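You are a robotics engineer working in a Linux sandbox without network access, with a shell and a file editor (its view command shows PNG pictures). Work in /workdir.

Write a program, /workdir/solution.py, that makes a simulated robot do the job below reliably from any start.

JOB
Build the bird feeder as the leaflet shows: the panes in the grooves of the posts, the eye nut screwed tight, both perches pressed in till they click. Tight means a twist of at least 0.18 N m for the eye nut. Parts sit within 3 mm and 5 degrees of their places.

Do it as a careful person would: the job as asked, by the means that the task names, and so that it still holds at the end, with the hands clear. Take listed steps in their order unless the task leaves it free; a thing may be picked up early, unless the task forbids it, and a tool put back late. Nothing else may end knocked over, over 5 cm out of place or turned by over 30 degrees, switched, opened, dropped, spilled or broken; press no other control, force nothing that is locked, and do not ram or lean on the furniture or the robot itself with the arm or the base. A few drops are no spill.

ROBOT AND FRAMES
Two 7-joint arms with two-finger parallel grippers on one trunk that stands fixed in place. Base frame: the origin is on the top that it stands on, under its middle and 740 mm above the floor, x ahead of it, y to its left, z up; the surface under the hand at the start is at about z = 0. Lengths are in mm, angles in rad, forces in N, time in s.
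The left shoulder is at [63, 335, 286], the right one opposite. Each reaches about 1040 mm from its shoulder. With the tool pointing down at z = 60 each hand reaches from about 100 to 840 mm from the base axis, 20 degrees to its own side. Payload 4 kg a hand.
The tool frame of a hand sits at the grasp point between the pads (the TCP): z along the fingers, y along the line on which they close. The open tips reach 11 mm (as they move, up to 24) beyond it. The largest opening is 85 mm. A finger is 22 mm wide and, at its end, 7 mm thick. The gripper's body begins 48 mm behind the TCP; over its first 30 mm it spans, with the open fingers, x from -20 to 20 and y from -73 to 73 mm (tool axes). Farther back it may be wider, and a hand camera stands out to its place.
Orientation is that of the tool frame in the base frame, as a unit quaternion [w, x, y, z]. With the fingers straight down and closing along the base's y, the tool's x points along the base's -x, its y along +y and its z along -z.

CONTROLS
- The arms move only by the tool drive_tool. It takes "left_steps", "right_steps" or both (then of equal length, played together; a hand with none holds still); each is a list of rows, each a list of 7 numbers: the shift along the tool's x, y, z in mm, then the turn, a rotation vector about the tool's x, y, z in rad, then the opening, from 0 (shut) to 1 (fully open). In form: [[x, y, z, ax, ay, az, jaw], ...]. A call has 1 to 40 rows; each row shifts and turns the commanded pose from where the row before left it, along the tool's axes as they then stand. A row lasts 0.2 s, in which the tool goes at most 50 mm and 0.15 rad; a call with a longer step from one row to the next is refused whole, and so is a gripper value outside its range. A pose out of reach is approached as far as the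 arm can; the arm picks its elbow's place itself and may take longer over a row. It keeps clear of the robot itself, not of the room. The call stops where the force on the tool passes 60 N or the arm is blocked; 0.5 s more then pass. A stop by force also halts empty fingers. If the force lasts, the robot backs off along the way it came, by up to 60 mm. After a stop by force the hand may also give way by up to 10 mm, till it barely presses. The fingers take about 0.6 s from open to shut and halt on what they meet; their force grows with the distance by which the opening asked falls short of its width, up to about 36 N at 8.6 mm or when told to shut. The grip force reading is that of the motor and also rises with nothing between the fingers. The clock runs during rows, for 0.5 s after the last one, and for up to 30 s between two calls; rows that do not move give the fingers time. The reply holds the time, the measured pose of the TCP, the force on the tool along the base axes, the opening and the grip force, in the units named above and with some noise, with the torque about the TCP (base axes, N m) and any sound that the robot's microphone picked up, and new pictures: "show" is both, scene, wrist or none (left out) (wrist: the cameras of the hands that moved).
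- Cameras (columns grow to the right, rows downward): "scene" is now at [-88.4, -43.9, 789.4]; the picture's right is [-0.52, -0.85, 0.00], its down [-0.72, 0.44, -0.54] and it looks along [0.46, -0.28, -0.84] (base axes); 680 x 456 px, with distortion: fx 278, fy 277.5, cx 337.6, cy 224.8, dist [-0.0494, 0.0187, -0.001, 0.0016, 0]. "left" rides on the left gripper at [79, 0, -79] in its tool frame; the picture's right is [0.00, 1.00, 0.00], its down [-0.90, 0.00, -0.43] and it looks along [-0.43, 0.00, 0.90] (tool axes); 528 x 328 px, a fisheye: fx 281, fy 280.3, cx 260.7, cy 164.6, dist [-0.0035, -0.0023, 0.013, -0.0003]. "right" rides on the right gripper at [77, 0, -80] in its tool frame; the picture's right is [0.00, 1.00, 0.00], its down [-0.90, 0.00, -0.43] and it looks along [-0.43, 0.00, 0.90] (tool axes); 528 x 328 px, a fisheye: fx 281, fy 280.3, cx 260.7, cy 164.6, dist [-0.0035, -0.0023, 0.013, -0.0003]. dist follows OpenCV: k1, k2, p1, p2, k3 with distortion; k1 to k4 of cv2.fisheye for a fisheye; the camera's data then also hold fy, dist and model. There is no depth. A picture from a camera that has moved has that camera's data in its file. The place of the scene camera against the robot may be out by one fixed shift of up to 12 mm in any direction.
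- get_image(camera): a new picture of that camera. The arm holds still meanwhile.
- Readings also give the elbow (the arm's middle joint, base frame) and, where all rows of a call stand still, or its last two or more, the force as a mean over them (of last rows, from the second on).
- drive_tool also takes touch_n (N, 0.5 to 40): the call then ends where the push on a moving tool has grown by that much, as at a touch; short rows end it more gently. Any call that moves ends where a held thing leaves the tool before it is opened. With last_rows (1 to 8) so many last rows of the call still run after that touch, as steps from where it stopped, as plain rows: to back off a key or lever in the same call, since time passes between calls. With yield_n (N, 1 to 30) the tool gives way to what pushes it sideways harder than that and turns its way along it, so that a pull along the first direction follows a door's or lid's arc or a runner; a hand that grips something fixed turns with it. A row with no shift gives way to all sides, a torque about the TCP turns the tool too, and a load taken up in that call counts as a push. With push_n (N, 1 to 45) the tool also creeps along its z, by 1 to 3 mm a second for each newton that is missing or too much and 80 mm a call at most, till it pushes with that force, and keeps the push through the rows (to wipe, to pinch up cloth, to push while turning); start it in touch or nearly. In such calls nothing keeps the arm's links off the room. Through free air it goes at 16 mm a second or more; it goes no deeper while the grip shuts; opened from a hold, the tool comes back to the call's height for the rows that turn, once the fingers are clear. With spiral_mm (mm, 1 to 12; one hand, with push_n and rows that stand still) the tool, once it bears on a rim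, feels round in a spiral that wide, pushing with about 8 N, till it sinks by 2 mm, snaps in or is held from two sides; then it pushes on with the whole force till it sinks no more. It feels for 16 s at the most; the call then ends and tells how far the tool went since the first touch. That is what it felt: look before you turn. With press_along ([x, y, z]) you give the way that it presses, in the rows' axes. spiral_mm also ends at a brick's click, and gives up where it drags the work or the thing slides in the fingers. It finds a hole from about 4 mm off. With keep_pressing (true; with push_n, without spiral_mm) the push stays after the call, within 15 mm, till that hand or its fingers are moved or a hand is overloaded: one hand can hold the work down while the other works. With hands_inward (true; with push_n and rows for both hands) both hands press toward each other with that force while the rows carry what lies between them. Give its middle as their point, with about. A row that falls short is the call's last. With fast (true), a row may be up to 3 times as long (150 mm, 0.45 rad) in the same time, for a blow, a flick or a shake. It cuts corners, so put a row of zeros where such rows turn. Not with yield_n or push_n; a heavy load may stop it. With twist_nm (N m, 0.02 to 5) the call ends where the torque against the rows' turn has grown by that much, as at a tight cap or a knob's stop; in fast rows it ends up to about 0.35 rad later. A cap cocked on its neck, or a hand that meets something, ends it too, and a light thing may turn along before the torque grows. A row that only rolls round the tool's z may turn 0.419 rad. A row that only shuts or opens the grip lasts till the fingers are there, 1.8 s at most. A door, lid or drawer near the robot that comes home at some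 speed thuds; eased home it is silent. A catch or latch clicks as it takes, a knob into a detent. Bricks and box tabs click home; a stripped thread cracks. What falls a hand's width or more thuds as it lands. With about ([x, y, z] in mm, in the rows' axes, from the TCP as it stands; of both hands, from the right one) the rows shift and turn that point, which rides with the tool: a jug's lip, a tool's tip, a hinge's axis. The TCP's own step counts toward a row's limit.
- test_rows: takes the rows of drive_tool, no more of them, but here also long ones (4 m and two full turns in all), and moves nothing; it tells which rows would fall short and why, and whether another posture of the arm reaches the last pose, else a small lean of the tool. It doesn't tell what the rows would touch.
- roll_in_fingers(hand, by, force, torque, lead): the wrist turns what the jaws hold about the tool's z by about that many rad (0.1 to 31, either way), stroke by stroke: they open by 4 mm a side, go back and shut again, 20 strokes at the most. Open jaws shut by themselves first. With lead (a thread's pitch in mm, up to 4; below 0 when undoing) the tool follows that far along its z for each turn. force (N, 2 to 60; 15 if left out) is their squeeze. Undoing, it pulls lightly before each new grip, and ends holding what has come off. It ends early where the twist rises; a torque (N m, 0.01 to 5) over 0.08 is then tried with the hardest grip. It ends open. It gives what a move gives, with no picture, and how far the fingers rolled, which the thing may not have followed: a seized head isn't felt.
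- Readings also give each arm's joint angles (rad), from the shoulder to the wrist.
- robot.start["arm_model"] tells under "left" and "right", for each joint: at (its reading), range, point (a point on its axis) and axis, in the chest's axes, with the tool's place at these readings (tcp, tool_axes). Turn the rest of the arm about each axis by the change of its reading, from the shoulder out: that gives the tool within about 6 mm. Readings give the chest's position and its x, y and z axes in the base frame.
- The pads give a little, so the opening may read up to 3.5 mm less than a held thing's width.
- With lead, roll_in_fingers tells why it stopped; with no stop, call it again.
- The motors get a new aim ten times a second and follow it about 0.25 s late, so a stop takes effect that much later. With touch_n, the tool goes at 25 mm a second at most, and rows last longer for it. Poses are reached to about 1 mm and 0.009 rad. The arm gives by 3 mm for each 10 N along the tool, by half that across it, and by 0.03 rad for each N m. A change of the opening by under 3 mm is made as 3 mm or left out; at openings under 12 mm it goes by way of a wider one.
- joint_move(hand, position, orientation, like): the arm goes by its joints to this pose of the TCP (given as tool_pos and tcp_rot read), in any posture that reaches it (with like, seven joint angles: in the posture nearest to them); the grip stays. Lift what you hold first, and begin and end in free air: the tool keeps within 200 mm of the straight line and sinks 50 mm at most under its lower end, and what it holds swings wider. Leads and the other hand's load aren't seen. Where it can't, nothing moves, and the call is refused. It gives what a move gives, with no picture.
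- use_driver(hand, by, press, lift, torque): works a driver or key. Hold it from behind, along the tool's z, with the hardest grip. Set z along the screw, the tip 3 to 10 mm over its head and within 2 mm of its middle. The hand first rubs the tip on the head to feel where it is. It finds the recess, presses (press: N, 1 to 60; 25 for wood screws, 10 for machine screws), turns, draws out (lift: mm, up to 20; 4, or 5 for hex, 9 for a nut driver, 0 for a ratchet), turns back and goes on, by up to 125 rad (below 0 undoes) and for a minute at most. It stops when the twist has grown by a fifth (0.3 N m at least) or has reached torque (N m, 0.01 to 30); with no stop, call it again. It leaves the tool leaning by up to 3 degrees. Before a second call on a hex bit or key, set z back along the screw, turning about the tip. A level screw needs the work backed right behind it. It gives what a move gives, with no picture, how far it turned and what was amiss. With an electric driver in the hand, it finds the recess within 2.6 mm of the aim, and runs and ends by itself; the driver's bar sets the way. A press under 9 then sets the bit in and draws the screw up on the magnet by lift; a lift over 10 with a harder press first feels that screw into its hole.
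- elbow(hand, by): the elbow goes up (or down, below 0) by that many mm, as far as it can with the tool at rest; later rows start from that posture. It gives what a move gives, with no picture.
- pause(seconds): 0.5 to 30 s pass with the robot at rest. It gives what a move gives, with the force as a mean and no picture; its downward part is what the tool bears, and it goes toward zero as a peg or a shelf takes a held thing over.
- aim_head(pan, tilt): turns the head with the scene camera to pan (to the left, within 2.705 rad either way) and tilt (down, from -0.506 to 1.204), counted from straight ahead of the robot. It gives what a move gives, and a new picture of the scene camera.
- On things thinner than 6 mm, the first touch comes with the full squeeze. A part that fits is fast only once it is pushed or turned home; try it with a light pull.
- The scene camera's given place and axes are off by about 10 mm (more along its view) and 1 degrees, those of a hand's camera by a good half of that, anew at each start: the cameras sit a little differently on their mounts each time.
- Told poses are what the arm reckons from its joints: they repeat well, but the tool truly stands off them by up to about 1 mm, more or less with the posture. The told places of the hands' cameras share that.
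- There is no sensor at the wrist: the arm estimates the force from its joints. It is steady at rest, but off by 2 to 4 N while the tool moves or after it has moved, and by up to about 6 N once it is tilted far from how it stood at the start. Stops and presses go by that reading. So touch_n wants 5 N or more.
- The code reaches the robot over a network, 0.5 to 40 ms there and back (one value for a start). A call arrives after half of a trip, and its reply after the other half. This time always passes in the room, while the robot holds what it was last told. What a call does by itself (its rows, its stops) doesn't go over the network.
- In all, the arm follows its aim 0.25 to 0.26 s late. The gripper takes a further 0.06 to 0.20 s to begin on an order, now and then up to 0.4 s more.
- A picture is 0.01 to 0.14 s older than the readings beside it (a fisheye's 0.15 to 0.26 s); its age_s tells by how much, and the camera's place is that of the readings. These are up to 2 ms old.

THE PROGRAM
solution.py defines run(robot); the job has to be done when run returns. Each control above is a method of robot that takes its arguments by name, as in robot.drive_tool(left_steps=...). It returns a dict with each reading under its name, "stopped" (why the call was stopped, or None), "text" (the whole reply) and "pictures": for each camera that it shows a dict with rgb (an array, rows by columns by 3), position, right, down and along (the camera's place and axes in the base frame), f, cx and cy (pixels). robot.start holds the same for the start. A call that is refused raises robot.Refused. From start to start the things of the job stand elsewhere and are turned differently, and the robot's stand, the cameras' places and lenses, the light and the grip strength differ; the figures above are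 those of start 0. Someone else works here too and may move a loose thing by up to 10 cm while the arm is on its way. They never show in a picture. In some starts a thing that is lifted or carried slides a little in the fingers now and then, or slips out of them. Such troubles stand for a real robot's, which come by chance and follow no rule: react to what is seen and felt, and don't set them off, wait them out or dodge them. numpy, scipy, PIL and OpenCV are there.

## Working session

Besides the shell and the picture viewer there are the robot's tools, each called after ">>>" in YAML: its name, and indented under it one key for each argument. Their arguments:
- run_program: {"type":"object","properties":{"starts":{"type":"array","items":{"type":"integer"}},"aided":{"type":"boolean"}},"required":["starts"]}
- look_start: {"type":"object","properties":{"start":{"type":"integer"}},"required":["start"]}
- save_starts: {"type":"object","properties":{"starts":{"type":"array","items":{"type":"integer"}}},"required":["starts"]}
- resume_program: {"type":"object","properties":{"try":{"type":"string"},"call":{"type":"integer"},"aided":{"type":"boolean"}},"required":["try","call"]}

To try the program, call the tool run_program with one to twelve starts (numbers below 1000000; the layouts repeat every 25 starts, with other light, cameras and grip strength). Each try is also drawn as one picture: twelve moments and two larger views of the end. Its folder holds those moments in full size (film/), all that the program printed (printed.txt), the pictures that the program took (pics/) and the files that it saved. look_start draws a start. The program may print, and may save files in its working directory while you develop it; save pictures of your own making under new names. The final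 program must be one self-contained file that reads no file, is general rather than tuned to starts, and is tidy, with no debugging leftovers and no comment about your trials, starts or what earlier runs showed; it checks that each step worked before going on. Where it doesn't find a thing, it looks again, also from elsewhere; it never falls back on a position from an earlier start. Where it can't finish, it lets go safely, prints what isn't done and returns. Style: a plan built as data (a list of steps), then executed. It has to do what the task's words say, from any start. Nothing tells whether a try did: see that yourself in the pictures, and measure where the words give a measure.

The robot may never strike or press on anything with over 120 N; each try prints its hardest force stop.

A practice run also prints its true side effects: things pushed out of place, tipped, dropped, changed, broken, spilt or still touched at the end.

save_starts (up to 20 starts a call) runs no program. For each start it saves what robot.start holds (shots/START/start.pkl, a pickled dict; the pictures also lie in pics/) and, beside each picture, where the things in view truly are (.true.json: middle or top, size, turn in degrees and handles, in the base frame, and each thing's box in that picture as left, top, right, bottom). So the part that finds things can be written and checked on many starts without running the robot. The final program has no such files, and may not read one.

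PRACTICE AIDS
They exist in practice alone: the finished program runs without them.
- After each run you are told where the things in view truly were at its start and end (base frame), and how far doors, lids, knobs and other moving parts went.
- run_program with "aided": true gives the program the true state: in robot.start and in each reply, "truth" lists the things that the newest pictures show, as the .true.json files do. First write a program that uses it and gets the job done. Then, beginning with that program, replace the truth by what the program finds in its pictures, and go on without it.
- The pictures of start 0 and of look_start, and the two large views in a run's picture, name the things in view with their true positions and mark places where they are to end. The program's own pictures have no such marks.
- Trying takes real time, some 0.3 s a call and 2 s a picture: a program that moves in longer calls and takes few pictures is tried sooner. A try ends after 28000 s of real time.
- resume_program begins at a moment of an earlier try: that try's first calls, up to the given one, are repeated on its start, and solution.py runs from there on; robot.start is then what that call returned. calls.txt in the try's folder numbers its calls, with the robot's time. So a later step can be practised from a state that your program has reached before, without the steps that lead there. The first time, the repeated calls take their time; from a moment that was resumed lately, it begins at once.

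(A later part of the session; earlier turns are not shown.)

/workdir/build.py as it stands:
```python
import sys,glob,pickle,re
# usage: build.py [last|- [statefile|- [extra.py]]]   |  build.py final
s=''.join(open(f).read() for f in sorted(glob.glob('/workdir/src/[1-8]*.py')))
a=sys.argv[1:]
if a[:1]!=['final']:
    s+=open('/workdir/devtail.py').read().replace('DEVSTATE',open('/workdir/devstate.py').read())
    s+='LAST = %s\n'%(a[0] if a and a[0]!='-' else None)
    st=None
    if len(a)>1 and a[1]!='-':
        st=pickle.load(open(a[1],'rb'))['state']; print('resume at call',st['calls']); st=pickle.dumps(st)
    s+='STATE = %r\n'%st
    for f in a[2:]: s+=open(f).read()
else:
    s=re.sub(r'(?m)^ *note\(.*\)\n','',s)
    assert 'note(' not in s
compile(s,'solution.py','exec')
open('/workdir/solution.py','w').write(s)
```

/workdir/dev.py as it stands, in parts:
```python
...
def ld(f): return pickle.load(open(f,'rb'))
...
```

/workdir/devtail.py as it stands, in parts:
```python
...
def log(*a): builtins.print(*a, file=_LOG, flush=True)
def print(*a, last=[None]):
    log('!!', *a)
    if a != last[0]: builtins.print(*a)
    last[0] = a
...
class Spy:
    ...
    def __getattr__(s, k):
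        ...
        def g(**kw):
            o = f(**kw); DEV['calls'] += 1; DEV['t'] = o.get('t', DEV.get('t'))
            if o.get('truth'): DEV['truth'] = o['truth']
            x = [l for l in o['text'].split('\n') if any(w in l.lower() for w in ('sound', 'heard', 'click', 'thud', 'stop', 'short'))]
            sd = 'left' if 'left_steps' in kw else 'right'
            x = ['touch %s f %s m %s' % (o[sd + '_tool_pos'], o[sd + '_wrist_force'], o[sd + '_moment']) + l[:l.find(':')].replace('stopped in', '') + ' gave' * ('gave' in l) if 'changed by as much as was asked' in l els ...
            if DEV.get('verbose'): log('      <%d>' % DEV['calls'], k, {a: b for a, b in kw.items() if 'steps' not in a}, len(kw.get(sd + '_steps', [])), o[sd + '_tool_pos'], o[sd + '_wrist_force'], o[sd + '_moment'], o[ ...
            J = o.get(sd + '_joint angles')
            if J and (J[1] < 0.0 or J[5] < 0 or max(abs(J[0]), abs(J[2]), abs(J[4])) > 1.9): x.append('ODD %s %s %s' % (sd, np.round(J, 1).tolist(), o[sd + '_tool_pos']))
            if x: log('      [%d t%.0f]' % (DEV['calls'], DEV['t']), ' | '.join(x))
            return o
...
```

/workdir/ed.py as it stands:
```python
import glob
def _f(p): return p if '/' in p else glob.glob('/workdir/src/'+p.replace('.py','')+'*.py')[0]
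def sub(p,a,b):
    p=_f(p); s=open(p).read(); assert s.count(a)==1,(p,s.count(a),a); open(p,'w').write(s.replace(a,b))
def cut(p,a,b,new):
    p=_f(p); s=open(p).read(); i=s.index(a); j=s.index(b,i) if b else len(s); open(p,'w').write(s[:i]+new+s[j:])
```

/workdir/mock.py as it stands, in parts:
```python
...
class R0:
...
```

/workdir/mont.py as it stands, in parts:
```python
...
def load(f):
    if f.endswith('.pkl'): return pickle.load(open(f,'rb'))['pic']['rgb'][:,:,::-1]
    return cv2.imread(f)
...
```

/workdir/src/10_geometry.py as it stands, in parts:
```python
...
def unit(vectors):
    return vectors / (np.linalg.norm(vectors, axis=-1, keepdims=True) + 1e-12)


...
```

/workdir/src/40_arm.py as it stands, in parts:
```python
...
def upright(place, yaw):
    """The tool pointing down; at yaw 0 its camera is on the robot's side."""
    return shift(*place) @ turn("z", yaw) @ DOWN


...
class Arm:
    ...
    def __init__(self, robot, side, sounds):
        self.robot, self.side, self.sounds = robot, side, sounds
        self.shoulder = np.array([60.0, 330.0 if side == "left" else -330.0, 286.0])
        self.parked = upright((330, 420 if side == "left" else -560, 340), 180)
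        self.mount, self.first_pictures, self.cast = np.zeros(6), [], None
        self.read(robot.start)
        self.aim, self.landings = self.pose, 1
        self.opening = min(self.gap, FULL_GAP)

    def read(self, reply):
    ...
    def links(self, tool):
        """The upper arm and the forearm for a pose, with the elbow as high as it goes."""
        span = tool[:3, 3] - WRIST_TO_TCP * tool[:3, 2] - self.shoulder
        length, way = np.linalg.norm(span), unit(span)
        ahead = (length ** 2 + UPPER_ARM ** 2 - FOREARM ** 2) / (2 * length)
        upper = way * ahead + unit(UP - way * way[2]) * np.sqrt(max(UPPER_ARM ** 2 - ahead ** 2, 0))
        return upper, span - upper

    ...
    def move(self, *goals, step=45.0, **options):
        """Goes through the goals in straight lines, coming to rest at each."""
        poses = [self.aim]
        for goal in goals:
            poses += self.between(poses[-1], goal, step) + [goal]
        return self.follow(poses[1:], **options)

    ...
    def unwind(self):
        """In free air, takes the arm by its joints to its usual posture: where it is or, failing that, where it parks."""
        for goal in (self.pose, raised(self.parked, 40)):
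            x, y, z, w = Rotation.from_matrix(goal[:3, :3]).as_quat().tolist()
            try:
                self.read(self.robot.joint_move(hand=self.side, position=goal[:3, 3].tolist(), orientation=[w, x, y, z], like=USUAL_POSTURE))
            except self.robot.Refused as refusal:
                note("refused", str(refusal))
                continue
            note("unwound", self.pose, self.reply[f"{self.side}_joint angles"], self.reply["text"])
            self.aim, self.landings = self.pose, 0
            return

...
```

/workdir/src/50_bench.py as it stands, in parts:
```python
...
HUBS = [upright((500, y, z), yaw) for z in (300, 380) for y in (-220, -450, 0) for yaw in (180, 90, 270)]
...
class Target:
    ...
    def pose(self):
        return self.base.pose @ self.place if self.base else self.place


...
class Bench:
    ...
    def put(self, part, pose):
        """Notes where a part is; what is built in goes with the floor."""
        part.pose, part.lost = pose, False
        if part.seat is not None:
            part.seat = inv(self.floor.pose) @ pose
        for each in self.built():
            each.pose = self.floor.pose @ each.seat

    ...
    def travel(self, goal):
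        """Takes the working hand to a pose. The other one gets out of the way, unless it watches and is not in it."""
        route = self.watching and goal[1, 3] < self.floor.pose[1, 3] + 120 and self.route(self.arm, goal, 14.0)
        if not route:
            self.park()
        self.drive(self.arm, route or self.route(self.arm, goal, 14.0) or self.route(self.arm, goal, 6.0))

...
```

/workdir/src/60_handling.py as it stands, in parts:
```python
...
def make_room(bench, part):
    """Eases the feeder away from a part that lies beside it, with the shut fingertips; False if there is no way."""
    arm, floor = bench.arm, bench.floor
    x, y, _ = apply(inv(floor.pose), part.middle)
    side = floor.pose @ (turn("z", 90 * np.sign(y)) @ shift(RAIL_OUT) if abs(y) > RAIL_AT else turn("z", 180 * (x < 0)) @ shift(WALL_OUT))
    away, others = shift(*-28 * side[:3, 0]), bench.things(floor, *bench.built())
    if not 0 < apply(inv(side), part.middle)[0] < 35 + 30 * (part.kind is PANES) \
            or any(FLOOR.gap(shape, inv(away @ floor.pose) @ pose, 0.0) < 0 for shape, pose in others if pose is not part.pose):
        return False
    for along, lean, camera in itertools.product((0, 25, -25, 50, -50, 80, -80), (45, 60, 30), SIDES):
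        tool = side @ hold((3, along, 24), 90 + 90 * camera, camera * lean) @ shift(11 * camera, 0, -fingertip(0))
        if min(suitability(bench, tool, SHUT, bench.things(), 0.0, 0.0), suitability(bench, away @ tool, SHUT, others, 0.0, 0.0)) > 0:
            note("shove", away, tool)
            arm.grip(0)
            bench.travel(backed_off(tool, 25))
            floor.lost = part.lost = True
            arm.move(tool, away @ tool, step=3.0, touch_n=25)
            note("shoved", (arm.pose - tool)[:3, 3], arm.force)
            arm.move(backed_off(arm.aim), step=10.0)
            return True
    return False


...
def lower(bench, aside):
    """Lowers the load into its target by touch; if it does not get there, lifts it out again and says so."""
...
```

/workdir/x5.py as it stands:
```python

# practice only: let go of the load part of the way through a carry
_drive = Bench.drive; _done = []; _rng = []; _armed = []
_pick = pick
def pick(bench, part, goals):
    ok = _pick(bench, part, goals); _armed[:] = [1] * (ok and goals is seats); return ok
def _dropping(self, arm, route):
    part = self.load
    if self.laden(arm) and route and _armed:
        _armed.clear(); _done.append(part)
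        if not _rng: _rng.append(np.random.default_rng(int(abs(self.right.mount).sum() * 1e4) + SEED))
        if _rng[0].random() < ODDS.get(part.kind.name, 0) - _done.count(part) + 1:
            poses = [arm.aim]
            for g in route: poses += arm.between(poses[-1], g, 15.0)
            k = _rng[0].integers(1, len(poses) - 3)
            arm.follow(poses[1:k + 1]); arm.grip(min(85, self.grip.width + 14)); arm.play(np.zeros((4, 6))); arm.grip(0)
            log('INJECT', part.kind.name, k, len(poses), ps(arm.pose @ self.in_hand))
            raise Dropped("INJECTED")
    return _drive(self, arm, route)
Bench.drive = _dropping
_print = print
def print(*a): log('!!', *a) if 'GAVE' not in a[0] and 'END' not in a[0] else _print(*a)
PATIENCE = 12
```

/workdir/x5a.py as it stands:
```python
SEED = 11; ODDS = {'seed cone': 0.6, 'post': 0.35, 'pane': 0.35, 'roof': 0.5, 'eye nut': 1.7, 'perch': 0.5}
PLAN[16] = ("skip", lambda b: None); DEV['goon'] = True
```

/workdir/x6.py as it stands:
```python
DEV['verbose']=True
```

```bash
cd /workdir && grep -v "^      <" runs/044_start105/log.txt | cut -c1-170 | grep -v settle | head -60; grep "^      <" runs/044_start105/log.txt | awk 'NR%3==1' | sed -E 's/drive_tool \{[^}]*\}//; s/\] \[[^]]*\] \[[^]]*\] \[/] [/' | head -14
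```

```text
STEP 15 start the eye nut on the rod after call 334 t 0 cpu 1
   shove [  1.06 -27.98   0.02] [0. 0. 0.] [ 529.92 -100.62   33.57] [179.9 -45.1 -87.7]
   shoved [  1.18 -28.28   0.03] [-0.9  2.2  0.9]
!! start the eye nut on the rod: no grip fits the eye nut
   seen floor v[102, 103, 104] 0.42 moved [  0.4  -43.21  -0.14] [ 0.1 -0.1 -0. ] -> [ 535.84 -246.91   -0.05] [0.  0.  2.2]
   seen plain board v[105, 106, 107] 1.00 moved [ 0.3  -0.1  -0.22] [-0.1 -0.  -0. ] -> [536.26  51.59   0.12] [-0.  -0.  -1.8]
   seen perch v[105, 106, 107] 0.79 moved [-0.09 -0.01 -0.15] [ 0.  -0.1 -0. ] -> [608.41  94.63  20.03] [ 0.2  0.2 88.1]
   seen perch v[105, 106, 107] 0.84 moved [-0.2  -0.04 -0.23] [ 0.  -0.2 -0. ] -> [658.41  93.07  20.4 ] [ 0.2  0.  88.2]
   seen floor v[105, 106, 107] 0.90 moved [  0.2  -24.58   0.13] [ 0. -0.  0.] -> [ 534.93 -228.3     0.2 ] [-0.   0.1  2.2]
   seen floor v[108, 109, 110] 0.87 moved [ 0.01  0.12 -0.29] [0.1 0.  0.1] -> [ 534.94 -228.18   -0.09] [0.  0.1 2.2]
   seen eye nut v[108, 109, 110] 0.85 moved [0.07 0.4  0.46] [-0.1  1.   0.2] -> [ 558.26 -115.97   12.37] [-103.1   -5.4  -82.9]
   grip 3.0 right 0.96 178 [ 575.7  -114.03   26.18] [180.  30. 110.] [ 569.98 -738.33   25.16] [-180.    30.  -154.5] 0.0
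   seen eye nut v[111] 0.73 moved [ 1.11 -0.08 -0.38] [-0.2 -5.5 -0.5] -> [ 558.05 -117.09   12.63] [-103.8   -4.6  -77.4]
   gripped 40.6 [-0.72  0.62  1.22]
   held eye nut v[112] 0.88 moved [1.05 0.74 0.64] [ 0.2  0.2 -1.7] -> [ 573.29 -754.66   25.49] [-103.1   -7.2   12.6] 8.7 9.1 3.0
      [370 t840] touch [569.4, -738.4, 25.2] f [-1.2, -0.7, 1.3] m [-0.06, -0.02, -0.02] row 7 (right hand)
   entered True 0.03 [-1.2 -0.7  1.3] [0. 0.] [-1.12 -0.22  0.12]
   seen eye nut v[113, 114, 115] 0.89 moved [ 0.13 -0.89  0.35] [-0.1 -3.9 -0.7] -> [ 573.52 -754.95   12.15] [-103.5   -5.1   16.5]
   grip 3.0 right 2.41 7 [ 563.21 -725.6    29.4 ] [173.5  38.3 102.4] [479.77  70.41  34.27] [180.  -65.  -46.8] 0.0
   seen eye nut v[116] 0.84 moved [-0.4  -0.08 -0.03] [ 0.2  1.5 -0.3] -> [ 573.92 -754.87   12.11] [ 103.9    5.  -162. ]
      [384 t870] ODD right [-0.1, 1.0, 0.7, 1.8, 1.1, -0.1, 1.1] [558.9, -717.8, 39.9]
      [385 t873] ODD right [-0.1, 1.0, 0.7, 1.8, 1.1, -0.1, 1.1] [563.8, -727.6, 26.7]
      [386 t874] ODD right [-0.1, 1.0, 0.7, 1.8, 1.1, -0.1, 1.1] [563.8, -727.6, 27.0]
   gripped 27.7 [-0.27  0.12  3.03]
   elbow 18.99 2.59 [ 564.2 -727.9   56.9] [173.4  38.6 103.8] [ 563.79 -727.52   56.89] [173.5  38.7 104. ]
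   seen plain board v[117] 1.00 moved [-0.74  0.19 -0.59] [ 0.  0. -0.] -> [535.53  51.81  -0.48] [ 0.   0.  -1.8]
   held eye nut v[117] 0.62 moved [ 0.15 -0.27  0.42] [ 0.2 -0.   0.1] -> [496.14  52.95  23.35] [ 0.2  0.2 43.5] 2.9 2.8 0.0
      [394 t894] touch [480.1, 69.4, 33.0] f [0.2, -0.3, 1.8] m [0.24, -0.01, 0.31] row 6 (right hand)
   entered True 1.3 [ 0.2 -0.3  1.8] [0. 0.] [-0.16  0.49  1.47]
   grip 3.0 right 6.0 0 [495.56  53.08  47.53] [-180.     0.    43.2] [ 535.24 -228.35  236.91] [180.    0.1 -57.8] 0.0
   seen eye nut v[118] 0.88 moved [-3.86  0.27  0.04] [ 0.2 -0.2  0.2] -> [498.55  55.52   7.57] [   0.1   -0.2 -136.6]
   seen eye nut v[118, 119, 120, 121] 0.90 moved [-0.38 -0.28  0.61] [-0.2  0.4  1.5] -> [498.63  55.99   8.18] [  -0.     0.2 -135.1]
   gripped 5.5 [ 0.35  0.32 -0.62]
   seen floor v[122] 0.87 moved [0.11 0.02 0.19] [ 0.  -0.  -0.1] -> [ 535.05 -228.16    0.1 ] [0.  0.  2.1]
   held eye nut v[122] 0.93 moved [ 0.19  0.09 -0.09] [ 0.  -0.3  0. ] -> [ 535.44 -228.26  216.49] [  0.2  -0.5 122.2] 3.6 2.6 0.0
      [413 t934] touch [535.1, -229.1, 241.3] f [-1.0, -0.8, 0.4] m [0.11, -0.07, -0.03] row 8 (right hand)
   entered True 3.49 [-1.  -0.8  0.4] [0. 0.] [-0.32  0.52 -0.51]
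   seen floor v[123] 0.69 moved [-0.4  -0.18  0.42] [ 0.  -0.  -0.2] -> [ 534.66 -228.36    0.52] [0.1 0.  2. ]
   seen eye nut v[123] 0.81 moved [ 0.08 -0.41  1.16] [ 0.  -0.1  0.8] -> [ 535.03 -228.9   201.97] [-0.3 -0.1 90.8]
   inspected 0.81 [ -0.45  -0.03   4.45  -0.33   0.01 -31.  ]
!! END after call 418 cpu 34
      <335>  20 [329.5, -560.5, 340.4] [-0.922, 0.117, -0.237, 1.632, 0.026, 1.396, 0.679] None
      <338>  21 [531.1, -128.9, 33.6] [0.864, 1.166, 0.288, 1.124, 0.346, 1.393, -2.365] None
      <341>  16 [518.2, -264.4, 318.6] [0.384, 0.391, 0.323, 1.346, -0.068, 1.442, -1.904] None
      <344>  1 [594.4, -188.4, 319.0] [0.188, 0.56, -0.134, 1.063, 0.075, 1.468, -0.049] None
      <347>  7 [477.1, 81.3, 249.1] [0.482, 0.824, -0.681, 0.944, 0.424, 1.522, 1.77] None
      <350>  1 [582.6, 98.4, 249.4] [0.634, 0.969, -0.223, 0.51, 0.188, 1.613, -0.054] None
      <353>  6 [567.6, -176.1, 319.3] [0.447, 0.565, 0.246, 1.054, -0.077, 1.56, -1.932] None
      <356>  1 [632.5, -90.0, 319.2] [0.333, 0.77, -0.185, 0.686, 0.133, 1.634, -0.056] None
      <359>  20 [329.0, -560.5, 339.0] [-0.709, 0.108, 0.009, 1.641, -0.007, 1.396, 0.716] None
      <362>  6 [572.4, -107.4, 38.6] [0.431, 1.033, -0.471, 1.34, 0.962, 1.232, 0.757] None
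      <365>  5 [575.8, -115.4, 54.3] [0.414, 1.002, -0.473, 1.347, 0.949, 1.243, 0.796] None
      <368>  1 [569.8, -737.6, 39.3] [-0.864, 1.016, 0.094, 1.251, -0.782, 0.915, -1.286] None
      <371>  1 [569.4, -738.4, 25.1] [-0.845, 1.038, 0.113, 1.236, -0.77, 0.908, -1.307] None
      <374>  6 [514.3, -725.6, 249.6] [-0.522, 0.801, 0.436, 0.871, -0.251, 1.543, -1.869] None
```

```bash
cd /workdir && cat > t27.py <<'E'
from mock import *
b=Bench(R0)
def j2(a,T):
    u,f=a.links(T); s=unit((u+f)*(1,1,0)); return np.arctan2(u@s,u[2])
print('parked',j2(b.left,b.left.parked),j2(b.right,b.right.parked), j2(b.left,upright((440,470,330),180)), j2(b.right,upright((400,-600,330),180)),min(j2(a,h) for a in (b.left,b.right) for h in HUBS))
for run in sorted(glob.glob('runs/039*')+glob.glob('runs/043*')+glob.glob('runs/03[0-2]*')):
    o=[]
    for f in sorted(glob.glob(run+'/v*.pkl')):
        d=ld(f); a=getattr(b,d['side']); x=j2(a,d['tool'])
        if x<0.3: o.append('%s%s:%.2f'%(d['side'][0],f[-7:-4],x))
    print(run,*o)
E
OMP_NUM_THREADS=1 python3 t27.py; grep "^      <" runs/036_start118/log.txt runs/037_start118/log.txt runs/038_start118/log.txt | grep -E "\[3[23][0-9]\.[0-9], (4[12]|-5[56])" | cut -c1-230 | head
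```

```text
parked -0.0575481372310908 0.10838929138086408 0.23023353616600256 0.2989352470919431 0.3380031630884462
runs/030_start1
runs/031_start1
runs/032_start1 r067:0.15 r068:0.30 r069:0.15 r071:0.22 r072:0.25 r143:0.23 r164:0.11
runs/039_start100 l029:0.24 l031:0.24 l034:0.24 l036:0.24 l039:0.24 l041:0.24 l044:0.24 l046:0.24 l049:0.24 l051:0.24 l054:0.24 l056:0.24 l058:0.24 l061:0.24 l063:0.24 l066:0.24 l068:0.24 r102:0.21 r103:0.21
runs/039_start105 l022:0.28 l024:0.28 l027:0.28 l029:0.28 l042:0.28 l044:0.28 l047:0.28 l049:0.28 r050:0.26 r052:0.26 l060:0.28 l062:0.28 l065:0.28 l067:0.28 l069:0.28 l072:0.28 l074:0.28 l077:0.28 l079:0.28 l082:0.28 l084:0.28 l144:-0.05
runs/039_start106 l022:0.28 l024:0.29 l027:0.29 l029:0.29 l032:0.29 l034:0.29 l037:0.29 l039:0.29 l042:0.29 l044:0.29 l047:0.29 l049:0.29 l052:0.29 l054:0.29 l057:0.29 l059:0.29 l061:0.29 l063:0.29 l065:0.29 l067:0.29 l069:0.29 l071:0.29 l073:0.29 r087:0.17 r088:0.17
runs/039_start108 r075:0.14 r076:0.13
runs/039_start110 l022:0.29 l024:0.29 l027:0.29 l029:0.29 l032:0.29 l034:0.29 l037:0.29 l039:0.29 l042:0.29 l044:0.29 l047:0.29 l049:0.29 l052:0.29 l054:0.29 l057:0.29 l059:0.29 r069:0.21 r070:0.21
runs/039_start113 l022:0.28 l024:0.28 l027:0.28 l029:0.28 l032:0.28 l034:0.28 l037:0.28 l039:0.28 l042:0.28 l044:0.28 l047:0.28 l049:0.28 l051:0.28 l053:0.28 l056:0.28 l058:0.28 l060:0.28 l063:0.28 l065:0.28 r075:0.22 r076:0.22
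runs/039_start117 r070:0.17 r071:0.17
runs/039_start149 l029:0.28 l031:0.28 l034:0.28 l036:0.28 l046:0.28 l048:0.28 l054:0.28 l056:0.28 l059:0.28 l061:0.28 l067:0.28 l069:0.28 l071:0.28 l074:0.28 l076:0.28 l079:0.28 l081:0.28
runs/043_start105
```

```bash
cd /workdir && python3 - <<'E'
from ed import *
sub('40_arm','''upright((330, 420 if side == "left" else -560, 340), 180)''','''upright((440, 480, 330) if side == "left" else (400, -600, 330), 180)''')
sub('60_handling','''            floor.lost = part.lost = True
            arm.move(tool, away''','''            bench.put(floor, away @ floor.pose)
            floor.lost = part.lost = True
            arm.move(tool, away''')
E
ls runs/043_start105/v*.pkl | tail -1; python3 build.py 16 runs/043_start105/v116.pkl x6.py
```

```text
runs/043_start105/v118.pkl
resume at call 382
```

>>> resume_program:
  try: "043_start105"
  call: 402
  aided: true

```text
start 105: the program ran to its end; ended at 1102 s after 92 calls; force stops 0; side effects: none; picture: runs/045_start105/film.png
truly, at the start (base frame, mm): bird feeder floor middle [533.0, -203.0, 101.0], turned 92.0 degrees; seed cone middle [638.0, -42.0, 28.0], turned 88.0 degrees; grooved post middle [620.0, -599.0, 76.0], turned 89.0 degrees; feeder pane middle [420.0, -435.0, 58.0], turned 89.0 degrees; grooved post middle [621.0, -534.0, 76.0], turned 89.0 degrees; feeder pane middle [418.0, -559.0, 58.0], turned 89.0 degrees; grooved post middle [622.0, -469.0, 76.0], turned 179.0 degrees; feeder pane middle [520.0, -437.0, 58.0], turned 89.0 degrees; grooved post middle [623.0, -404.0, 76.0], turned -1.0 degrees; feeder pane middle [518.0, -561.0, 58.0], turned 89.0 degrees; feeder roof middle [477.0, 93.0, 42.0], turned 88.0 degrees;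 eye nut middle [503.0, -48.0, 27.0], turned 88.0 degrees; round perch middle [608.0, 94.0, 21.0], turned 88.0 degrees; round perch middle [658.0, 93.0, 21.0], turned 88.0 degrees; leaflet middle [245.0, -226.0, 133.0], turned 91.0 degrees; cream parts board middle [517.0, -499.0, 13.0], turned 89.0 degrees
truly, at the end (base frame, mm): bird feeder floor middle [535.0, -229.0, 101.0], turned 92.0 degrees; seed cone middle [536.0, -229.0, 38.0], turned 167.0 degrees; grooved post middle [491.0, -277.0, 68.0], turned 2.0 degrees; grooved post middle [580.0, -181.0, 68.0], turned -178.0 degrees; feeder pane middle [534.0, -183.0, 80.0], turned -178.0 degrees; grooved post middle [488.0, -185.0, 68.0], turned -88.0 degrees; feeder pane middle [490.0, -231.0, 80.0], turned 92.0 degrees; feeder roof middle [535.0, -229.0, 161.0], turned 2.0 degrees; eye nut middle [535.0, -229.0, 220.0], turned -90.0 degrees; round perch middle [608.0, 94.0, 21.0], turned 88.0 degrees; round perch middle [658.0, 93.0, 21.0], turned 88.0 degrees; leaflet middle [249.0, -234.0, 133.0], turned 91.0 degrees; cream parts board middle [536.0, 51.0, 11.0], turned 88.0 degrees; cream parts board middle [517.0, -499.0, 13.0], turned 89.0 degrees; scrap tray middle [280.0, 315.0, 23.0], turned 90.0 degrees
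start the eye nut on the rod: the right hand did not get where it was sent
start the eye nut on the rod: the eye nut is no longer between the pads
start the eye nut on the rod: the part slipped out of the fingers
END after call 474 cpu 27
```

```bash
cd /workdir && head -32 runs/045_start105/log.txt | cut -c1-260; echo ...; tail -n +33 runs/045_start105/log.txt | grep -v "^      <\|settle\|^left\|^right\|^chest" | cut -c1-170 | head -50
```

```text
STEP 15 start the eye nut on the rod after call 382 t 0 cpu 1
      <383> drive_tool {} 4 [441.3, 479.4, 329.1] [-1.0, 1.5, -0.1] [-0.24, -0.01, -0.03] [-0.374, 0.244, 0.007, 1.504, -0.003, 1.398, 0.382] None
      [383 t896] stops so far: 2
   settle False [ 1.3 -0.6 -0.9]
      <384> drive_tool {'touch_n': 6} 2 [441.0, 479.2, 329.2] [-1.0, 1.5, -0.1] [-0.24, -0.01, -0.02] [-0.374, 0.241, 0.005, 1.508, -0.003, 1.396, 0.38] None
      [384 t897] stops so far: 2
   settle True [ 1.  -0.8 -0.8]
      <385> drive_tool {'touch_n': 6} 2 [439.5, 480.7, 330.3] [-0.2, -0.2, 0.4] [-0.14, 0.08, -0.04] [-0.372, 0.236, 0.007, 1.51, 0.003, 1.393, 0.379] None
      [385 t898] stops so far: 2
      <386> drive_tool {} 40 [595.4, -386.0, 287.0] [-2.1, 0.0, -0.3] [0.0, -0.28, -0.22] [0.117, 0.946, 0.442, 0.541, -0.077, 2.051, -2.824] None
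      [386 t900] right hand out of reach, approached as far as the arm can: row 2 (row 2: joint 6 at its end (1 is at the shoulder); short by 26.0 mm and 0.017 rad) | stops so far: 2
      <387> drive_tool {} 1 [595.5, -386.1, 286.5] [-1.9, 0.0, -0.4] [-0.02, -0.24, -0.22] [0.117, 0.946, 0.44, 0.541, -0.077, 2.053, -2.824] None
      [387 t900] stops so far: 2
!! start the eye nut on the rod: the right hand did not get where it was sent
!! start the eye nut on the rod: the eye nut is no longer between the pads
      <388> drive_tool {} 1 [595.7, -385.8, 286.7] [-2.3, 0.2, -0.9] [0.05, -0.26, -0.15] [0.117, 0.948, 0.44, 0.538, -0.077, 2.054, -2.824] None
      [388 t901] stops so far: 2
      <389> drive_tool {} 13 [545.2, -442.6, 249.3] [0.0, -1.5, -0.4] [0.09, 0.19, -0.06] [-0.044, 0.511, 0.248, 1.375, -0.065, 1.288, -1.937] None
      [389 t906] stops so far: 2
      <390> drive_tool {'show': 'wrist'} 1 [545.2, -442.6, 249.3] [-0.1, -1.5, -0.2] [0.09, 0.16, -0.07] [-0.044, 0.511, 0.248, 1.375, -0.065, 1.288, -1.937] None
      [390 t907] stops so far: 2
      <391> drive_tool {} 17 [643.6, -399.5, 249.3] [-2.2, 0.4, -0.5] [-0.06, -0.3, -0.05] [-0.248, 0.682, -0.264, 1.087, 0.175, 1.328, -0.11] None
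      [391 t911] stops so far: 2
      <392> drive_tool {'show': 'wrist'} 1 [643.7, -399.6, 249.7] [-2.1, 0.5, -0.5] [-0.06, -0.28, -0.08] [-0.248, 0.682, -0.264, 1.087, 0.175, 1.328, -0.11] None
      [392 t912] stops so far: 2
      <393> drive_tool {} 17 [558.1, -335.4, 249.5] [-1.2, -0.9, -0.6] [0.05, -0.12, -0.02] [-0.497, 0.644, -0.822, 1.347, 0.408, 1.351, 1.669] None
      [393 t916] stops so far: 2
      <394> drive_tool {'show': 'wrist'} 1 [558.2, -335.5, 249.3] [-1.2, -1.0, -0.3] [0.04, -0.14, -0.03] [-0.497, 0.644, -0.82, 1.346, 0.408, 1.351, 1.667] None
      [394 t916] stops so far: 2
   seen board with the rack v[117, 118, 119] 0.99 moved [ 0.45  0.85 -0.46] [-0.  -0.1 -0. ] -> [ 517.01 -498.8     0.22] [-0.  -0.1 -1.1]
   seen eye nut v[117, 118, 119] 0.00 moved [-25.72 176.53  49.35] [-58.8  98.  -54.3] -> [ 533.77 -229.34  197.33] [ -0.1  -0.  120.7]
   seen eye nut v[117, 118, 119] 0.91 moved [-240.2  -115.68  118.98] [-47.1 -33.5 -71.7] -> [ 585.28 -549.04   20.21] [ 105.    -4.4 -135.2]
...
      [395 t924] stops so far: 2
      [396 t924] stops so far: 2
      [397 t928] stops so far: 2
      [398 t929] stops so far: 2
      [399 t933] stops so far: 2
      [400 t934] stops so far: 2
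   seen eye nut v[120, 121, 122] 0.90 moved [-0.2   0.52  0.11] [-0.1  0.7 -0.3] -> [ 585.27 -548.7    20.67] [ 104.9   -4.3 -134.4]
      [401 t939] stops so far: 2
   grip 3.0 right 2.6 7 [ 563.66 -525.78   37.19] [-174.4   39.8  139.2] [479.47  70.46  34.52] [-179.9  -65.   -46.8] 0.0
      [402 t944] stops so far: 2
      [403 t944] stops so far: 2
   seen eye nut v[123] 0.88 moved [-0.07 -0.2  -0.33] [-0.1 -0.8  0.1] -> [ 585.58 -548.92   20.56] [ 104.8   -4.2 -135.2]
      [404 t947] stops so far: 2 | ODD right [0.6, 0.9, 1.0, 2.2, 0.9, -0.3, 1.4] [545.6, -503.5, 72.1]
      [405 t948] stops so far: 2 | ODD right [0.6, 1.0, 1.0, 2.1, 0.8, -0.3, 1.4] [558.0, -518.9, 47.5]
      [406 t952] stops so far: 2 | ODD right [0.5, 1.1, 1.0, 2.1, 0.8, -0.4, 1.4] [564.9, -527.4, 35.0]
      [407 t953] stops so far: 2 | ODD right [0.5, 1.1, 1.0, 2.1, 0.8, -0.4, 1.4] [565.0, -527.4, 35.2]
   gripped 27.7 [-0.04 -0.52  2.59]
      [408 t954] stops so far: 2 | ODD right [0.5, 1.0, 1.0, 2.1, 0.9, -0.3, 1.4] [565.9, -527.2, 65.4]
      [409 t959] stops so far: 2 | ODD right [0.3, 0.8, 0.7, 2.1, -0.3, -0.2, 2.7] [565.8, -527.3, 65.1]
   elbow 75.2 27.97 [ 565.8 -527.3   65.1] [-174.8   39.6  138.1] [ 565.49 -527.24   64.96] [-174.6   39.7  138.2]
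      [410 t960] stops so far: 2 | stopped in row 4 (right hand): the held thing left the tool; the commanded pose is now the measured one
!! start the eye nut on the rod: the part slipped out of the fingers
      [411 t961] stops so far: 2
      [412 t963] stops so far: 2
      [413 t966] stops so far: 2
      [414 t967] stops so far: 2
      [415 t971] stops so far: 2
      [416 t972] stops so far: 2
      [417 t976] stops so far: 2
      [418 t977] stops so far: 2
   seen board with the rack v[124, 125, 126] 0.98 moved [-0.11 -0.15 -0.17] [0. 0. 0.] -> [ 516.89 -498.94    0.06] [ 0.  -0.1 -1.1]
   seen eye nut: none
   seen eye nut v[124, 125, 126] 0.90 moved [ -12.1  -112.13   38.95] [ -0.6  15.1 -12.5] -> [ 580.67 -540.2    20.35] [ 104.1    4.1 -117.3]
      [419 t983] stops so far: 2
      [420 t984] stops so far: 2
      [421 t988] stops so far: 2
      [422 t989] stops so far: 2
      [423 t993] stops so far: 2
      [424 t994] stops so far: 2
   seen eye nut v[127, 128, 129] 0.91 moved [ 0.15  0.44 -0.23] [ 1.7 -1.   1.8] -> [ 580.69 -540.41   20.82] [ 105.7    2.5 -118.7]
      [425 t997] stops so far: 2
   grip 3.0 right 3.06 14 [ 576.36 -538.93   38.28] [-177.5   -1.7  -28.8] [ 580.01 -729.25   29.2 ] [-180.    -1.    41.3] 0.0
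      [426 t1007] stops so far: 2
      [427 t1007] stops so far: 2
   seen eye nut v[130] 0.84 moved [-0.04  0.05  0.22] [-0.  -0.9  0.3] -> [ 580.49 -540.35   20.71] [-105.8   -2.    62.1]
      [428 t1009] stops so far: 2
      [429 t1010] stops so far: 2
      [430 t1011] stops so far: 2
   gripped 19.5 [ 0.13 -0.4  -0.31]
      [431 t1013] stops so far: 2
```

```bash
cd /workdir && python3 - <<'E'
from ed import *
sub('/workdir/devtail.py',"if any(w in l.lower() for w in ('sound', 'heard', 'click', 'thud', 'stop', 'short'))]","if any(w in l.lower() for w in ('sound', 'heard', 'click', 'thud', 'stop', 'short')) and 'so far' not in l]")
sub('/workdir/devtail.py',"J[1] < 0.0 or J[5] < 0 or","J[1] < 0.0 or J[5] < -0.6 or")
E
python3 build.py 16 runs/043_start105/v118.pkl x6.py; OMP_NUM_THREADS=1 python3 - <<'E'
import pickle,glob
for r in ('043','045'):
  last=None
  for f in sorted(glob.glob('runs/%s_start105/v*.pkl'%r)):
    d=pickle.load(open(f,'rb'))
    for t in d['truth'] or []:
        if 'leaflet' in t['name'] and t['middle']!=last: print(f,d['call'],t['middle']); last=t['middle']
E
```

```text
resume at call 402Traceback (most recent call last):
  File "<stdin>", line 7, in <module>
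KeyError: 'middle'
```

>>> resume_program:
  try: "043_start105"
  call: 402
  aided: true

```text
start 105: the program ran to its end; ended at 1019 s after 58 calls; force stops 0; side effects: none; picture: runs/046_start105/film.png
truly, at the start (base frame, mm): bird feeder floor middle [533.0, -203.0, 101.0], turned 92.0 degrees; seed cone middle [638.0, -42.0, 28.0], turned 88.0 degrees; grooved post middle [620.0, -599.0, 76.0], turned 89.0 degrees; feeder pane middle [420.0, -435.0, 58.0], turned 89.0 degrees; grooved post middle [621.0, -534.0, 76.0], turned 89.0 degrees; feeder pane middle [418.0, -559.0, 58.0], turned 89.0 degrees; grooved post middle [622.0, -469.0, 76.0], turned 179.0 degrees; feeder pane middle [520.0, -437.0, 58.0], turned 89.0 degrees; grooved post middle [623.0, -404.0, 76.0], turned -1.0 degrees; feeder pane middle [518.0, -561.0, 58.0], turned 89.0 degrees; feeder roof middle [477.0, 93.0, 42.0], turned 88.0 degrees; eye nut middle [503.0, -48.0, 27.0], turned 88.0 degrees; round perch middle [608.0, 94.0, 21.0], turned 88.0 degrees; round perch middle [658.0, 93.0, 21.0], turned 88.0 degrees; leaflet middle [245.0, -226.0, 133.0], turned 91.0 degrees; cream parts board middle [517.0, -499.0, 13.0], turned 89.0 degrees
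truly, at the end (base frame, mm): bird feeder floor middle [536.0, -228.0, 101.0], turned 92.0 degrees; seed cone middle [536.0, -228.0, 38.0], turned 163.0 degrees; grooved post middle [492.0, -276.0, 68.0], turned 0.0 degrees; grooved post middle [581.0, -181.0, 68.0], turned -177.0 degrees; feeder pane middle [535.0, -183.0, 80.0], turned -178.0 degrees; grooved post middle [489.0, -184.0, 68.0], turned -88.0 degrees; feeder pane middle [491.0, -230.0, 80.0], turned 92.0 degrees; feeder roof middle [536.0, -228.0, 161.0], turned 1.0 degrees; eye nut middle [536.0, -228.0, 220.0], turned -90.0 degrees; round perch middle [608.0, 94.0, 21.0], turned 88.0 degrees; round perch middle [658.0, 93.0, 21.0], turned 88.0 degrees; leaflet middle [249.0, -234.0, 133.0], turned 91.0 degrees; cream parts board middle [536.0, 51.0, 11.0], turned 88.0 degrees; scrap tray middle [280.0, 315.0, 23.0], turned 90.0 degrees; cream parts board middle [517.0, -499.0, 13.0], turned 89.0 degrees
END after call 460 cpu 12
```

```bash
cd /workdir && head -14 runs/046_start105/log.txt | cut -c1-230 | tail -9; echo ...; grep -v "^      <\|settle" runs/046_start105/log.txt | cut -c1-150 | grep "!!\|gripped\|elbow\|ODD\|unwound\|refus"; OMP_NUM_THREADS=1 python3 - <<'E'
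import pickle,glob
for r in ('043',):
  last=None
  for f in sorted(glob.glob('runs/%s_start105/v*.pkl'%r)):
    d=pickle.load(open(f,'rb'))
    for t in d['truth'] or []:
        if 'leaflet' in str(t): print(f,d['call'],str(t)[:110], d['tool'][:3,3].round(), d['tool'][:3,2].round(2))
E
```

```text
   elbow 130.68 0.97 [ 607.4 -394.4  262.7] [-170.   -24.1 -175.3] [ 528.9 -503.1  163.8] [-176.   -26.1   37.1]
      <406> drive_tool {} 40 [553.9, -756.2, 45.0] [-0.3, -0.4, -1.1] [0.17, 0.21, 0.08] [-1.333, 1.524, -1.159, 0.717, 0.337, 1.358, 2.033] None
      <407> drive_tool {} 1 [553.4, -756.6, 44.9] [-0.8, -0.5, -0.2] [0.05, 0.19, -0.06] [-1.333, 1.522, -1.159, 0.719, 0.337, 1.358, 2.032] None
      <408> drive_tool {'show': 'wrist'} 1 [553.5, -756.6, 44.9] [-0.8, -0.6, -0.1] [0.06, 0.21, -0.03] [-1.333, 1.522, -1.159, 0.719, 0.337, 1.356, 2.032] None
   held eye nut v[119] 0.06 moved [ 0. -0.  0.] [0. 0. 0.] -> [ 561.45 -754.06   23.51] [ 69.  -74.3 171.6] -2.1 -3.1 0.0
      <409> drive_tool {} 2 [553.7, -757.0, 35.7] [-1.4, -1.8, -1.7] [0.33, 0.09, 0.2] [-1.332, 1.536, -1.154, 0.714, 0.339, 1.351, 2.042] None
      <410> drive_tool {'touch_n': 6} 9 [553.8, -756.9, 24.6] [-2.7, -1.9, 1.7] [0.15, 0.07, 0.06] [-1.333, 1.553, -1.152, 0.714, 0.34, 1.337, 2.059] None
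   entered False -6.44 [-2.7 -1.9  1.7] [0. 0.] [-6.3  -1.13 -0.73]
      <411> drive_tool {} 1 [554.3, -757.3, 27.4] [-2.0, -2.6, 4.0] [0.3, -0.06, -0.05] [-1.335, 1.552, -1.154, 0.716, 0.339, 1.337, 2.059] None
...
   elbow 130.68 0.97 [ 607.4 -394.4  262.7] [-170.   -24.1 -175.3] [ 528.9 -503.1  163.8] [-176.   -26.1   37.1]
      [429 t961] ODD right [-0.6, 1.1, -1.0, 2.2, 2.0, 1.4, 0.6] [543.7, -500.5, 63.9]
      [430 t963] ODD right [-0.6, 1.1, -0.9, 2.1, 2.1, 1.4, 0.6] [557.6, -518.5, 42.6]
      [431 t966] ODD right [-0.7, 1.1, -0.9, 2.1, 2.1, 1.3, 0.7] [564.0, -526.7, 32.0]
      [432 t967] ODD right [-0.7, 1.1, -0.9, 2.1, 2.1, 1.3, 0.7] [564.7, -526.7, 32.4]
   gripped 27.3 [-0.7   0.48  0.84]
      [433 t968] ODD right [-0.7, 1.1, -0.9, 2.1, 2.1, 1.3, 0.7] [564.6, -527.7, 60.4]
   gripped 5.5 [ 0.53  0.36 -0.3 ]
!! END after call 460 cpu 12
runs/043_start105/v102.pkl 343 {'name': 'leaflet', 'centre': [245.0, -226.0, 133.0], 'size': [420.0, 193.0, 265.0], 'yaw': 91.0, 'tilt': 0, ' [ 518. -263.  320.] [-0.01 -0.06 -1.  ]
runs/043_start105/v104.pkl 347 {'name': 'leaflet', 'centre': [245.0, -226.0, 133.0], 'size': [420.0, 193.0, 265.0], 'yaw': 91.0, 'tilt': 0, ' [ 490. -160.  319.] [-0.05  0.04 -1.  ]
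runs/043_start105/v108.pkl 356 {'name': 'leaflet', 'centre': [245.0, -226.0, 133.0], 'size': [420.0, 193.0, 265.0], 'yaw': 91.0, 'tilt': 0, ' [568. -92.  66.] [ 0.17 -0.47 -0.87]
runs/043_start105/v112.pkl 371 {'name': 'leaflet', 'centre': [245.0, -226.0, 133.0], 'size': [420.0, 193.0, 265.0], 'yaw': 91.0, 'tilt': 0, ' [ 564. -175.  211.] [-0.01 -0.06 -1.  ]
runs/043_start105/v114.pkl 375 {'name': 'leaflet', 'centre': [245.0, -226.0, 133.0], 'size': [420.0, 193.0, 265.0], 'yaw': 91.0, 'tilt': 0, ' [554. -94. 149.] [ 0.05 -0.13 -0.99]
runs/043_start105/v115.pkl 378 {'name': 'leaflet', 'centre': [245.0, -226.0, 133.0], 'size': [420.0, 193.0, 265.0], 'yaw': 91.0, 'tilt': 0, ' [527. -95.  61.] [ 0.58 -0.49 -0.65]
runs/043_start105/v116.pkl 382 {'name': 'leaflet', 'centre': [245.0, -226.0, 133.0], 'size': [420.0, 193.0, 265.0], 'yaw': 91.0, 'tilt': 0, ' [ 552. -118.   32.] [ 0.6  -0.48 -0.64]
runs/043_start105/v117.pkl 384 {'name': 'leaflet', 'centre': [245.0, -226.0, 133.0], 'size': [420.0, 193.0, 265.0], 'yaw': 91.0, 'tilt': 0, ' [ 552. -118.   45.] [ 0.6  -0.48 -0.64]
```

```bash
cd /workdir && cat > x8.py <<'E'

def _flip(b):
    a = b.right; b.travel(upright((500, -100, 380), 180))
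    x, y, z, w = Rotation.from_matrix(a.pose[:3, :3]).as_quat().tolist()
    for like in ([-2.7, -0.5, 2.9, 1.2, 0, 1.4, 0], [-2.7, -0.5, -2.9, 1.2, 0, 1.4, 0], [-2.2, -0.5, -2.5, 1.2, 0, 1.4, 0]):
        try:
            a.read(a.robot.joint_move(hand='right', position=a.pose[:3, 3].tolist(), orientation=[w, x, y, z], like=like)); a.aim = a.pose; break
        except a.robot.Refused as e: log('refused', e)
PLAN = [PLAN[0], ("flip", _flip), ("go", lambda b: b.travel(upright((520, -800, 260), 120)))]
E
python3 build.py 3 - x6.py x8.py
```

```text
(no output)
```

>>> run_program:
  starts: [0]
  aided: true

```text
start 0: the program ran to its end; ended at 33 s after 8 calls; force stops 0; side effects: none; picture: runs/047_start0/film.png
truly, at the start (base frame, mm): bird feeder floor middle [519.0, -181.0, 101.0], turned 84.0 degrees; seed cone middle [637.0, -11.0, 28.0], turned 89.0 degrees; grooved post middle [640.0, -581.0, 76.0], turned 95.0 degrees; feeder pane middle [423.0, -441.0, 58.0], turned 95.0 degrees; grooved post middle [633.0, -516.0, 76.0], turned 95.0 degrees; feeder pane middle [434.0, -565.0, 58.0], turned 95.0 degrees; grooved post middle [627.0, -451.0, 76.0], turned -175.0 degrees; feeder pane middle [522.0, -432.0, 58.0], turned 95.0 degrees; grooved post middle [621.0, -387.0, 76.0], turned 5.0 degrees; feeder pane middle [534.0, -555.0, 58.0], turned 95.0 degrees; feeder roof middle [474.0, 121.0, 42.0], turned 89.0 degrees; eye nut middle [502.0, -20.0, 27.0], turned 89.0 degrees; round perch middle [605.0, 124.0, 21.0], turned 89.0 degrees; round perch middle [655.0, 123.0, 21.0], turned 89.0 degrees; cream parts board middle [533.0, 80.0, 11.0], turned 89.0 degrees; cream parts board middle [526.0, -494.0, 13.0], turned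 95.0 degrees
truly, at the end (base frame, mm): bird feeder floor middle [519.0, -181.0, 101.0], turned 84.0 degrees; seed cone middle [637.0, -11.0, 28.0], turned 89.0 degrees; grooved post middle [640.0, -581.0, 76.0], turned 95.0 degrees; feeder pane middle [423.0, -441.0, 58.0], turned 95.0 degrees; grooved post middle [633.0, -516.0, 76.0], turned 95.0 degrees; feeder pane middle [434.0, -565.0, 58.0], turned 95.0 degrees; grooved post middle [627.0, -451.0, 76.0], turned -175.0 degrees; feeder pane middle [522.0, -432.0, 58.0], turned 95.0 degrees; grooved post middle [621.0, -387.0, 76.0], turned 5.0 degrees; feeder pane middle [534.0, -555.0, 58.0], turned 95.0 degrees; feeder roof middle [474.0, 121.0, 42.0], turned 89.0 degrees; eye nut middle [502.0, -20.0, 27.0], turned 89.0 degrees; round perch middle [605.0, 124.0, 21.0], turned 89.0 degrees; round perch middle [655.0, 123.0, 21.0], turned 89.0 degrees; teal t-shirt middle [264.0, -745.0, 44.0], its own corners (two of the hem, then the upper outer ends) [[257.0, -748.0, 33.0], [251.0, -743.0, 7.0], [325.0, -756.0, 6.0], [181.0, -777.0, 6.0]], the middle of its top edge [262.0, -804.0, 7.0], 15% lying open; splint basket middle [270.0, -752.0, 28.0], turned 90.0 degrees
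go: the right hand did not get where it was sent
END after call 7 cpu 1
```

```bash
cd /workdir && cut -c1-300 runs/047_start0/log.txt | head -50
```

```text
STEP 0 move the left hand aside after call 0 t 0 cpu 0
      <1> drive_tool {} 24 [439.3, 479.9, 330.5] [-1.1, -1.4, 0.9] [0.18, -0.09, -0.05] [0.038, 0.248, 0.552, 1.527, -0.133, 1.403, 0.515] None
STEP 1 flip after call 1 t 5.4 cpu 1
      <2> drive_tool {} 24 [500.0, -100.7, 380.2] [0.8, -1.7, 0.4] [0.21, 0.05, -0.08] [0.396, 0.459, -0.152, 1.035, 0.068, 1.656, -0.525] None
refused it found no way there; nothing moved
      <3> joint_move {'hand': 'right', 'position': [500.0, -100.7, 380.2], 'orientation': [0.0009999985000033748, 0.999998500003375, 0.0009999985000033748, -0.0009999985000033748], 'like': [-2.7, -0.5, -2.9, 1.2, 0, 1.4, 0]} 0 [499.7, -100.7, 379.4] [0.6, -2.1, 1.4] [0.16, -0.04, 0.0] [-2.492, -0.47
      [3 t19] ODD right [-2.5, -0.5, -2.7, 1.0, -0.2, 1.7, -0.3] [499.7, -100.7, 379.4]
STEP 2 go after call 3 t 18.8 cpu 1
      <4> drive_tool {} 17 [515.3, -574.0, 300.0] [0.4, -2.7, 0.0] [0.42, 0.06, -0.02] [-3.061, -0.953, -1.484, 1.18, -1.011, 1.857, 0.506] None
      [4 t22] right hand out of reach, approached as far as the arm can: row 11 (row 11: joint 1 at its end (1 is at the shoulder); short by 8.0 mm and 0.017 rad) | ODD right [-3.1, -1.0, -1.5, 1.2, -1.0, 1.9, 0.5] [515.3, -574.0, 300.0]
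      <5> drive_tool {} 2 [517.2, -573.0, 311.0] [1.2, -2.2, 0.3] [0.34, 0.14, 0.02] [-3.061, -0.946, -1.463, 1.155, -1.021, 1.88, 0.506] None
      [5 t23] ODD right [-3.1, -0.9, -1.5, 1.2, -1.0, 1.9, 0.5] [517.2, -573.0, 311.0]
      <6> joint_move {'hand': 'right', 'position': [517.2, -573.0, 311.0], 'orientation': [0.003001149660522147, 0.940360226963606, -0.3401302948591767, 0.005001916100870246], 'like': [0.0, 0.6, 0.0, 1.2, 0.0, 1.4, 0.0]} 0 [517.2, -572.7, 310.9] [2.3, -2.8, 0.7] [0.38, 0.34, -0.16] [-0.319, 0.503, 0
   unwound [ 517.2 -572.7  310.9] [179.8  -0.7 -39.8] [-0.3, 0.5, 0.3, 1.2, -0.1, 1.5, -0.1] t: 31.1
left_tool_pos: [439.5, 479.4, 330.5]
left_tcp_rot: [0.001, 1.0, 0.002, 0.001]
left_wrist_force: [-1.0, -1.4, 0.9]
left_moment: [0.19, -0.09, -0.07]
left_finger_gap: 85.3
left_grip_force: 0.1
left_joint angles: [0.04, 0.248, 0.55, 1.527, -0.133, 1.403, 0.515]
left_elbow: [167.0, 332.2, 693.0]
right_tool_pos: [517.2, -572.7, 310.9]
right_tcp_rot: [0.004, 0.94, -0.34, 0.005]
right_wrist_force: [2.3, -2.8, 0.7]
right_moment: [0.38, 0.34, -0.16]
right_finger_gap: 85.3
right_grip_force: 0.1
right_joint angles: [-0.319, 0.503, 0.295, 1.19, -0.134, 1.456, -0.101]
right_elbow: [252.2, -399.0, 654.2]
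chest position: [-0.2, -0.0, 285.7]
chest axes: [[1.0, 0.0, 0.0], [0.0, 1.0, 0.0], [0.0, 0.0, 1.0]]
head pan, tilt: [-0.55, 1.004]
!! go: the right hand did not get where it was sent
      <7> drive_tool {} 7 [519.4, -799.8, 259.7] [0.7, -1.5, 1.1] [0.32, 0.13, 0.04] [-0.726, 0.972, 0.346, 0.463, -0.29, 1.733, -0.169] None
!! END after call 7 cpu 1
```

```bash
cd /workdir && sed -i 's/, self.reply\["text"\])/)/' src/40_arm.py && grep -n "unwound" src/40_arm.py && python3 build.py - - x5.py x5a.py
```

```text
163:            note("unwound", self.pose, self.reply[f"{self.side}_joint angles"])
```

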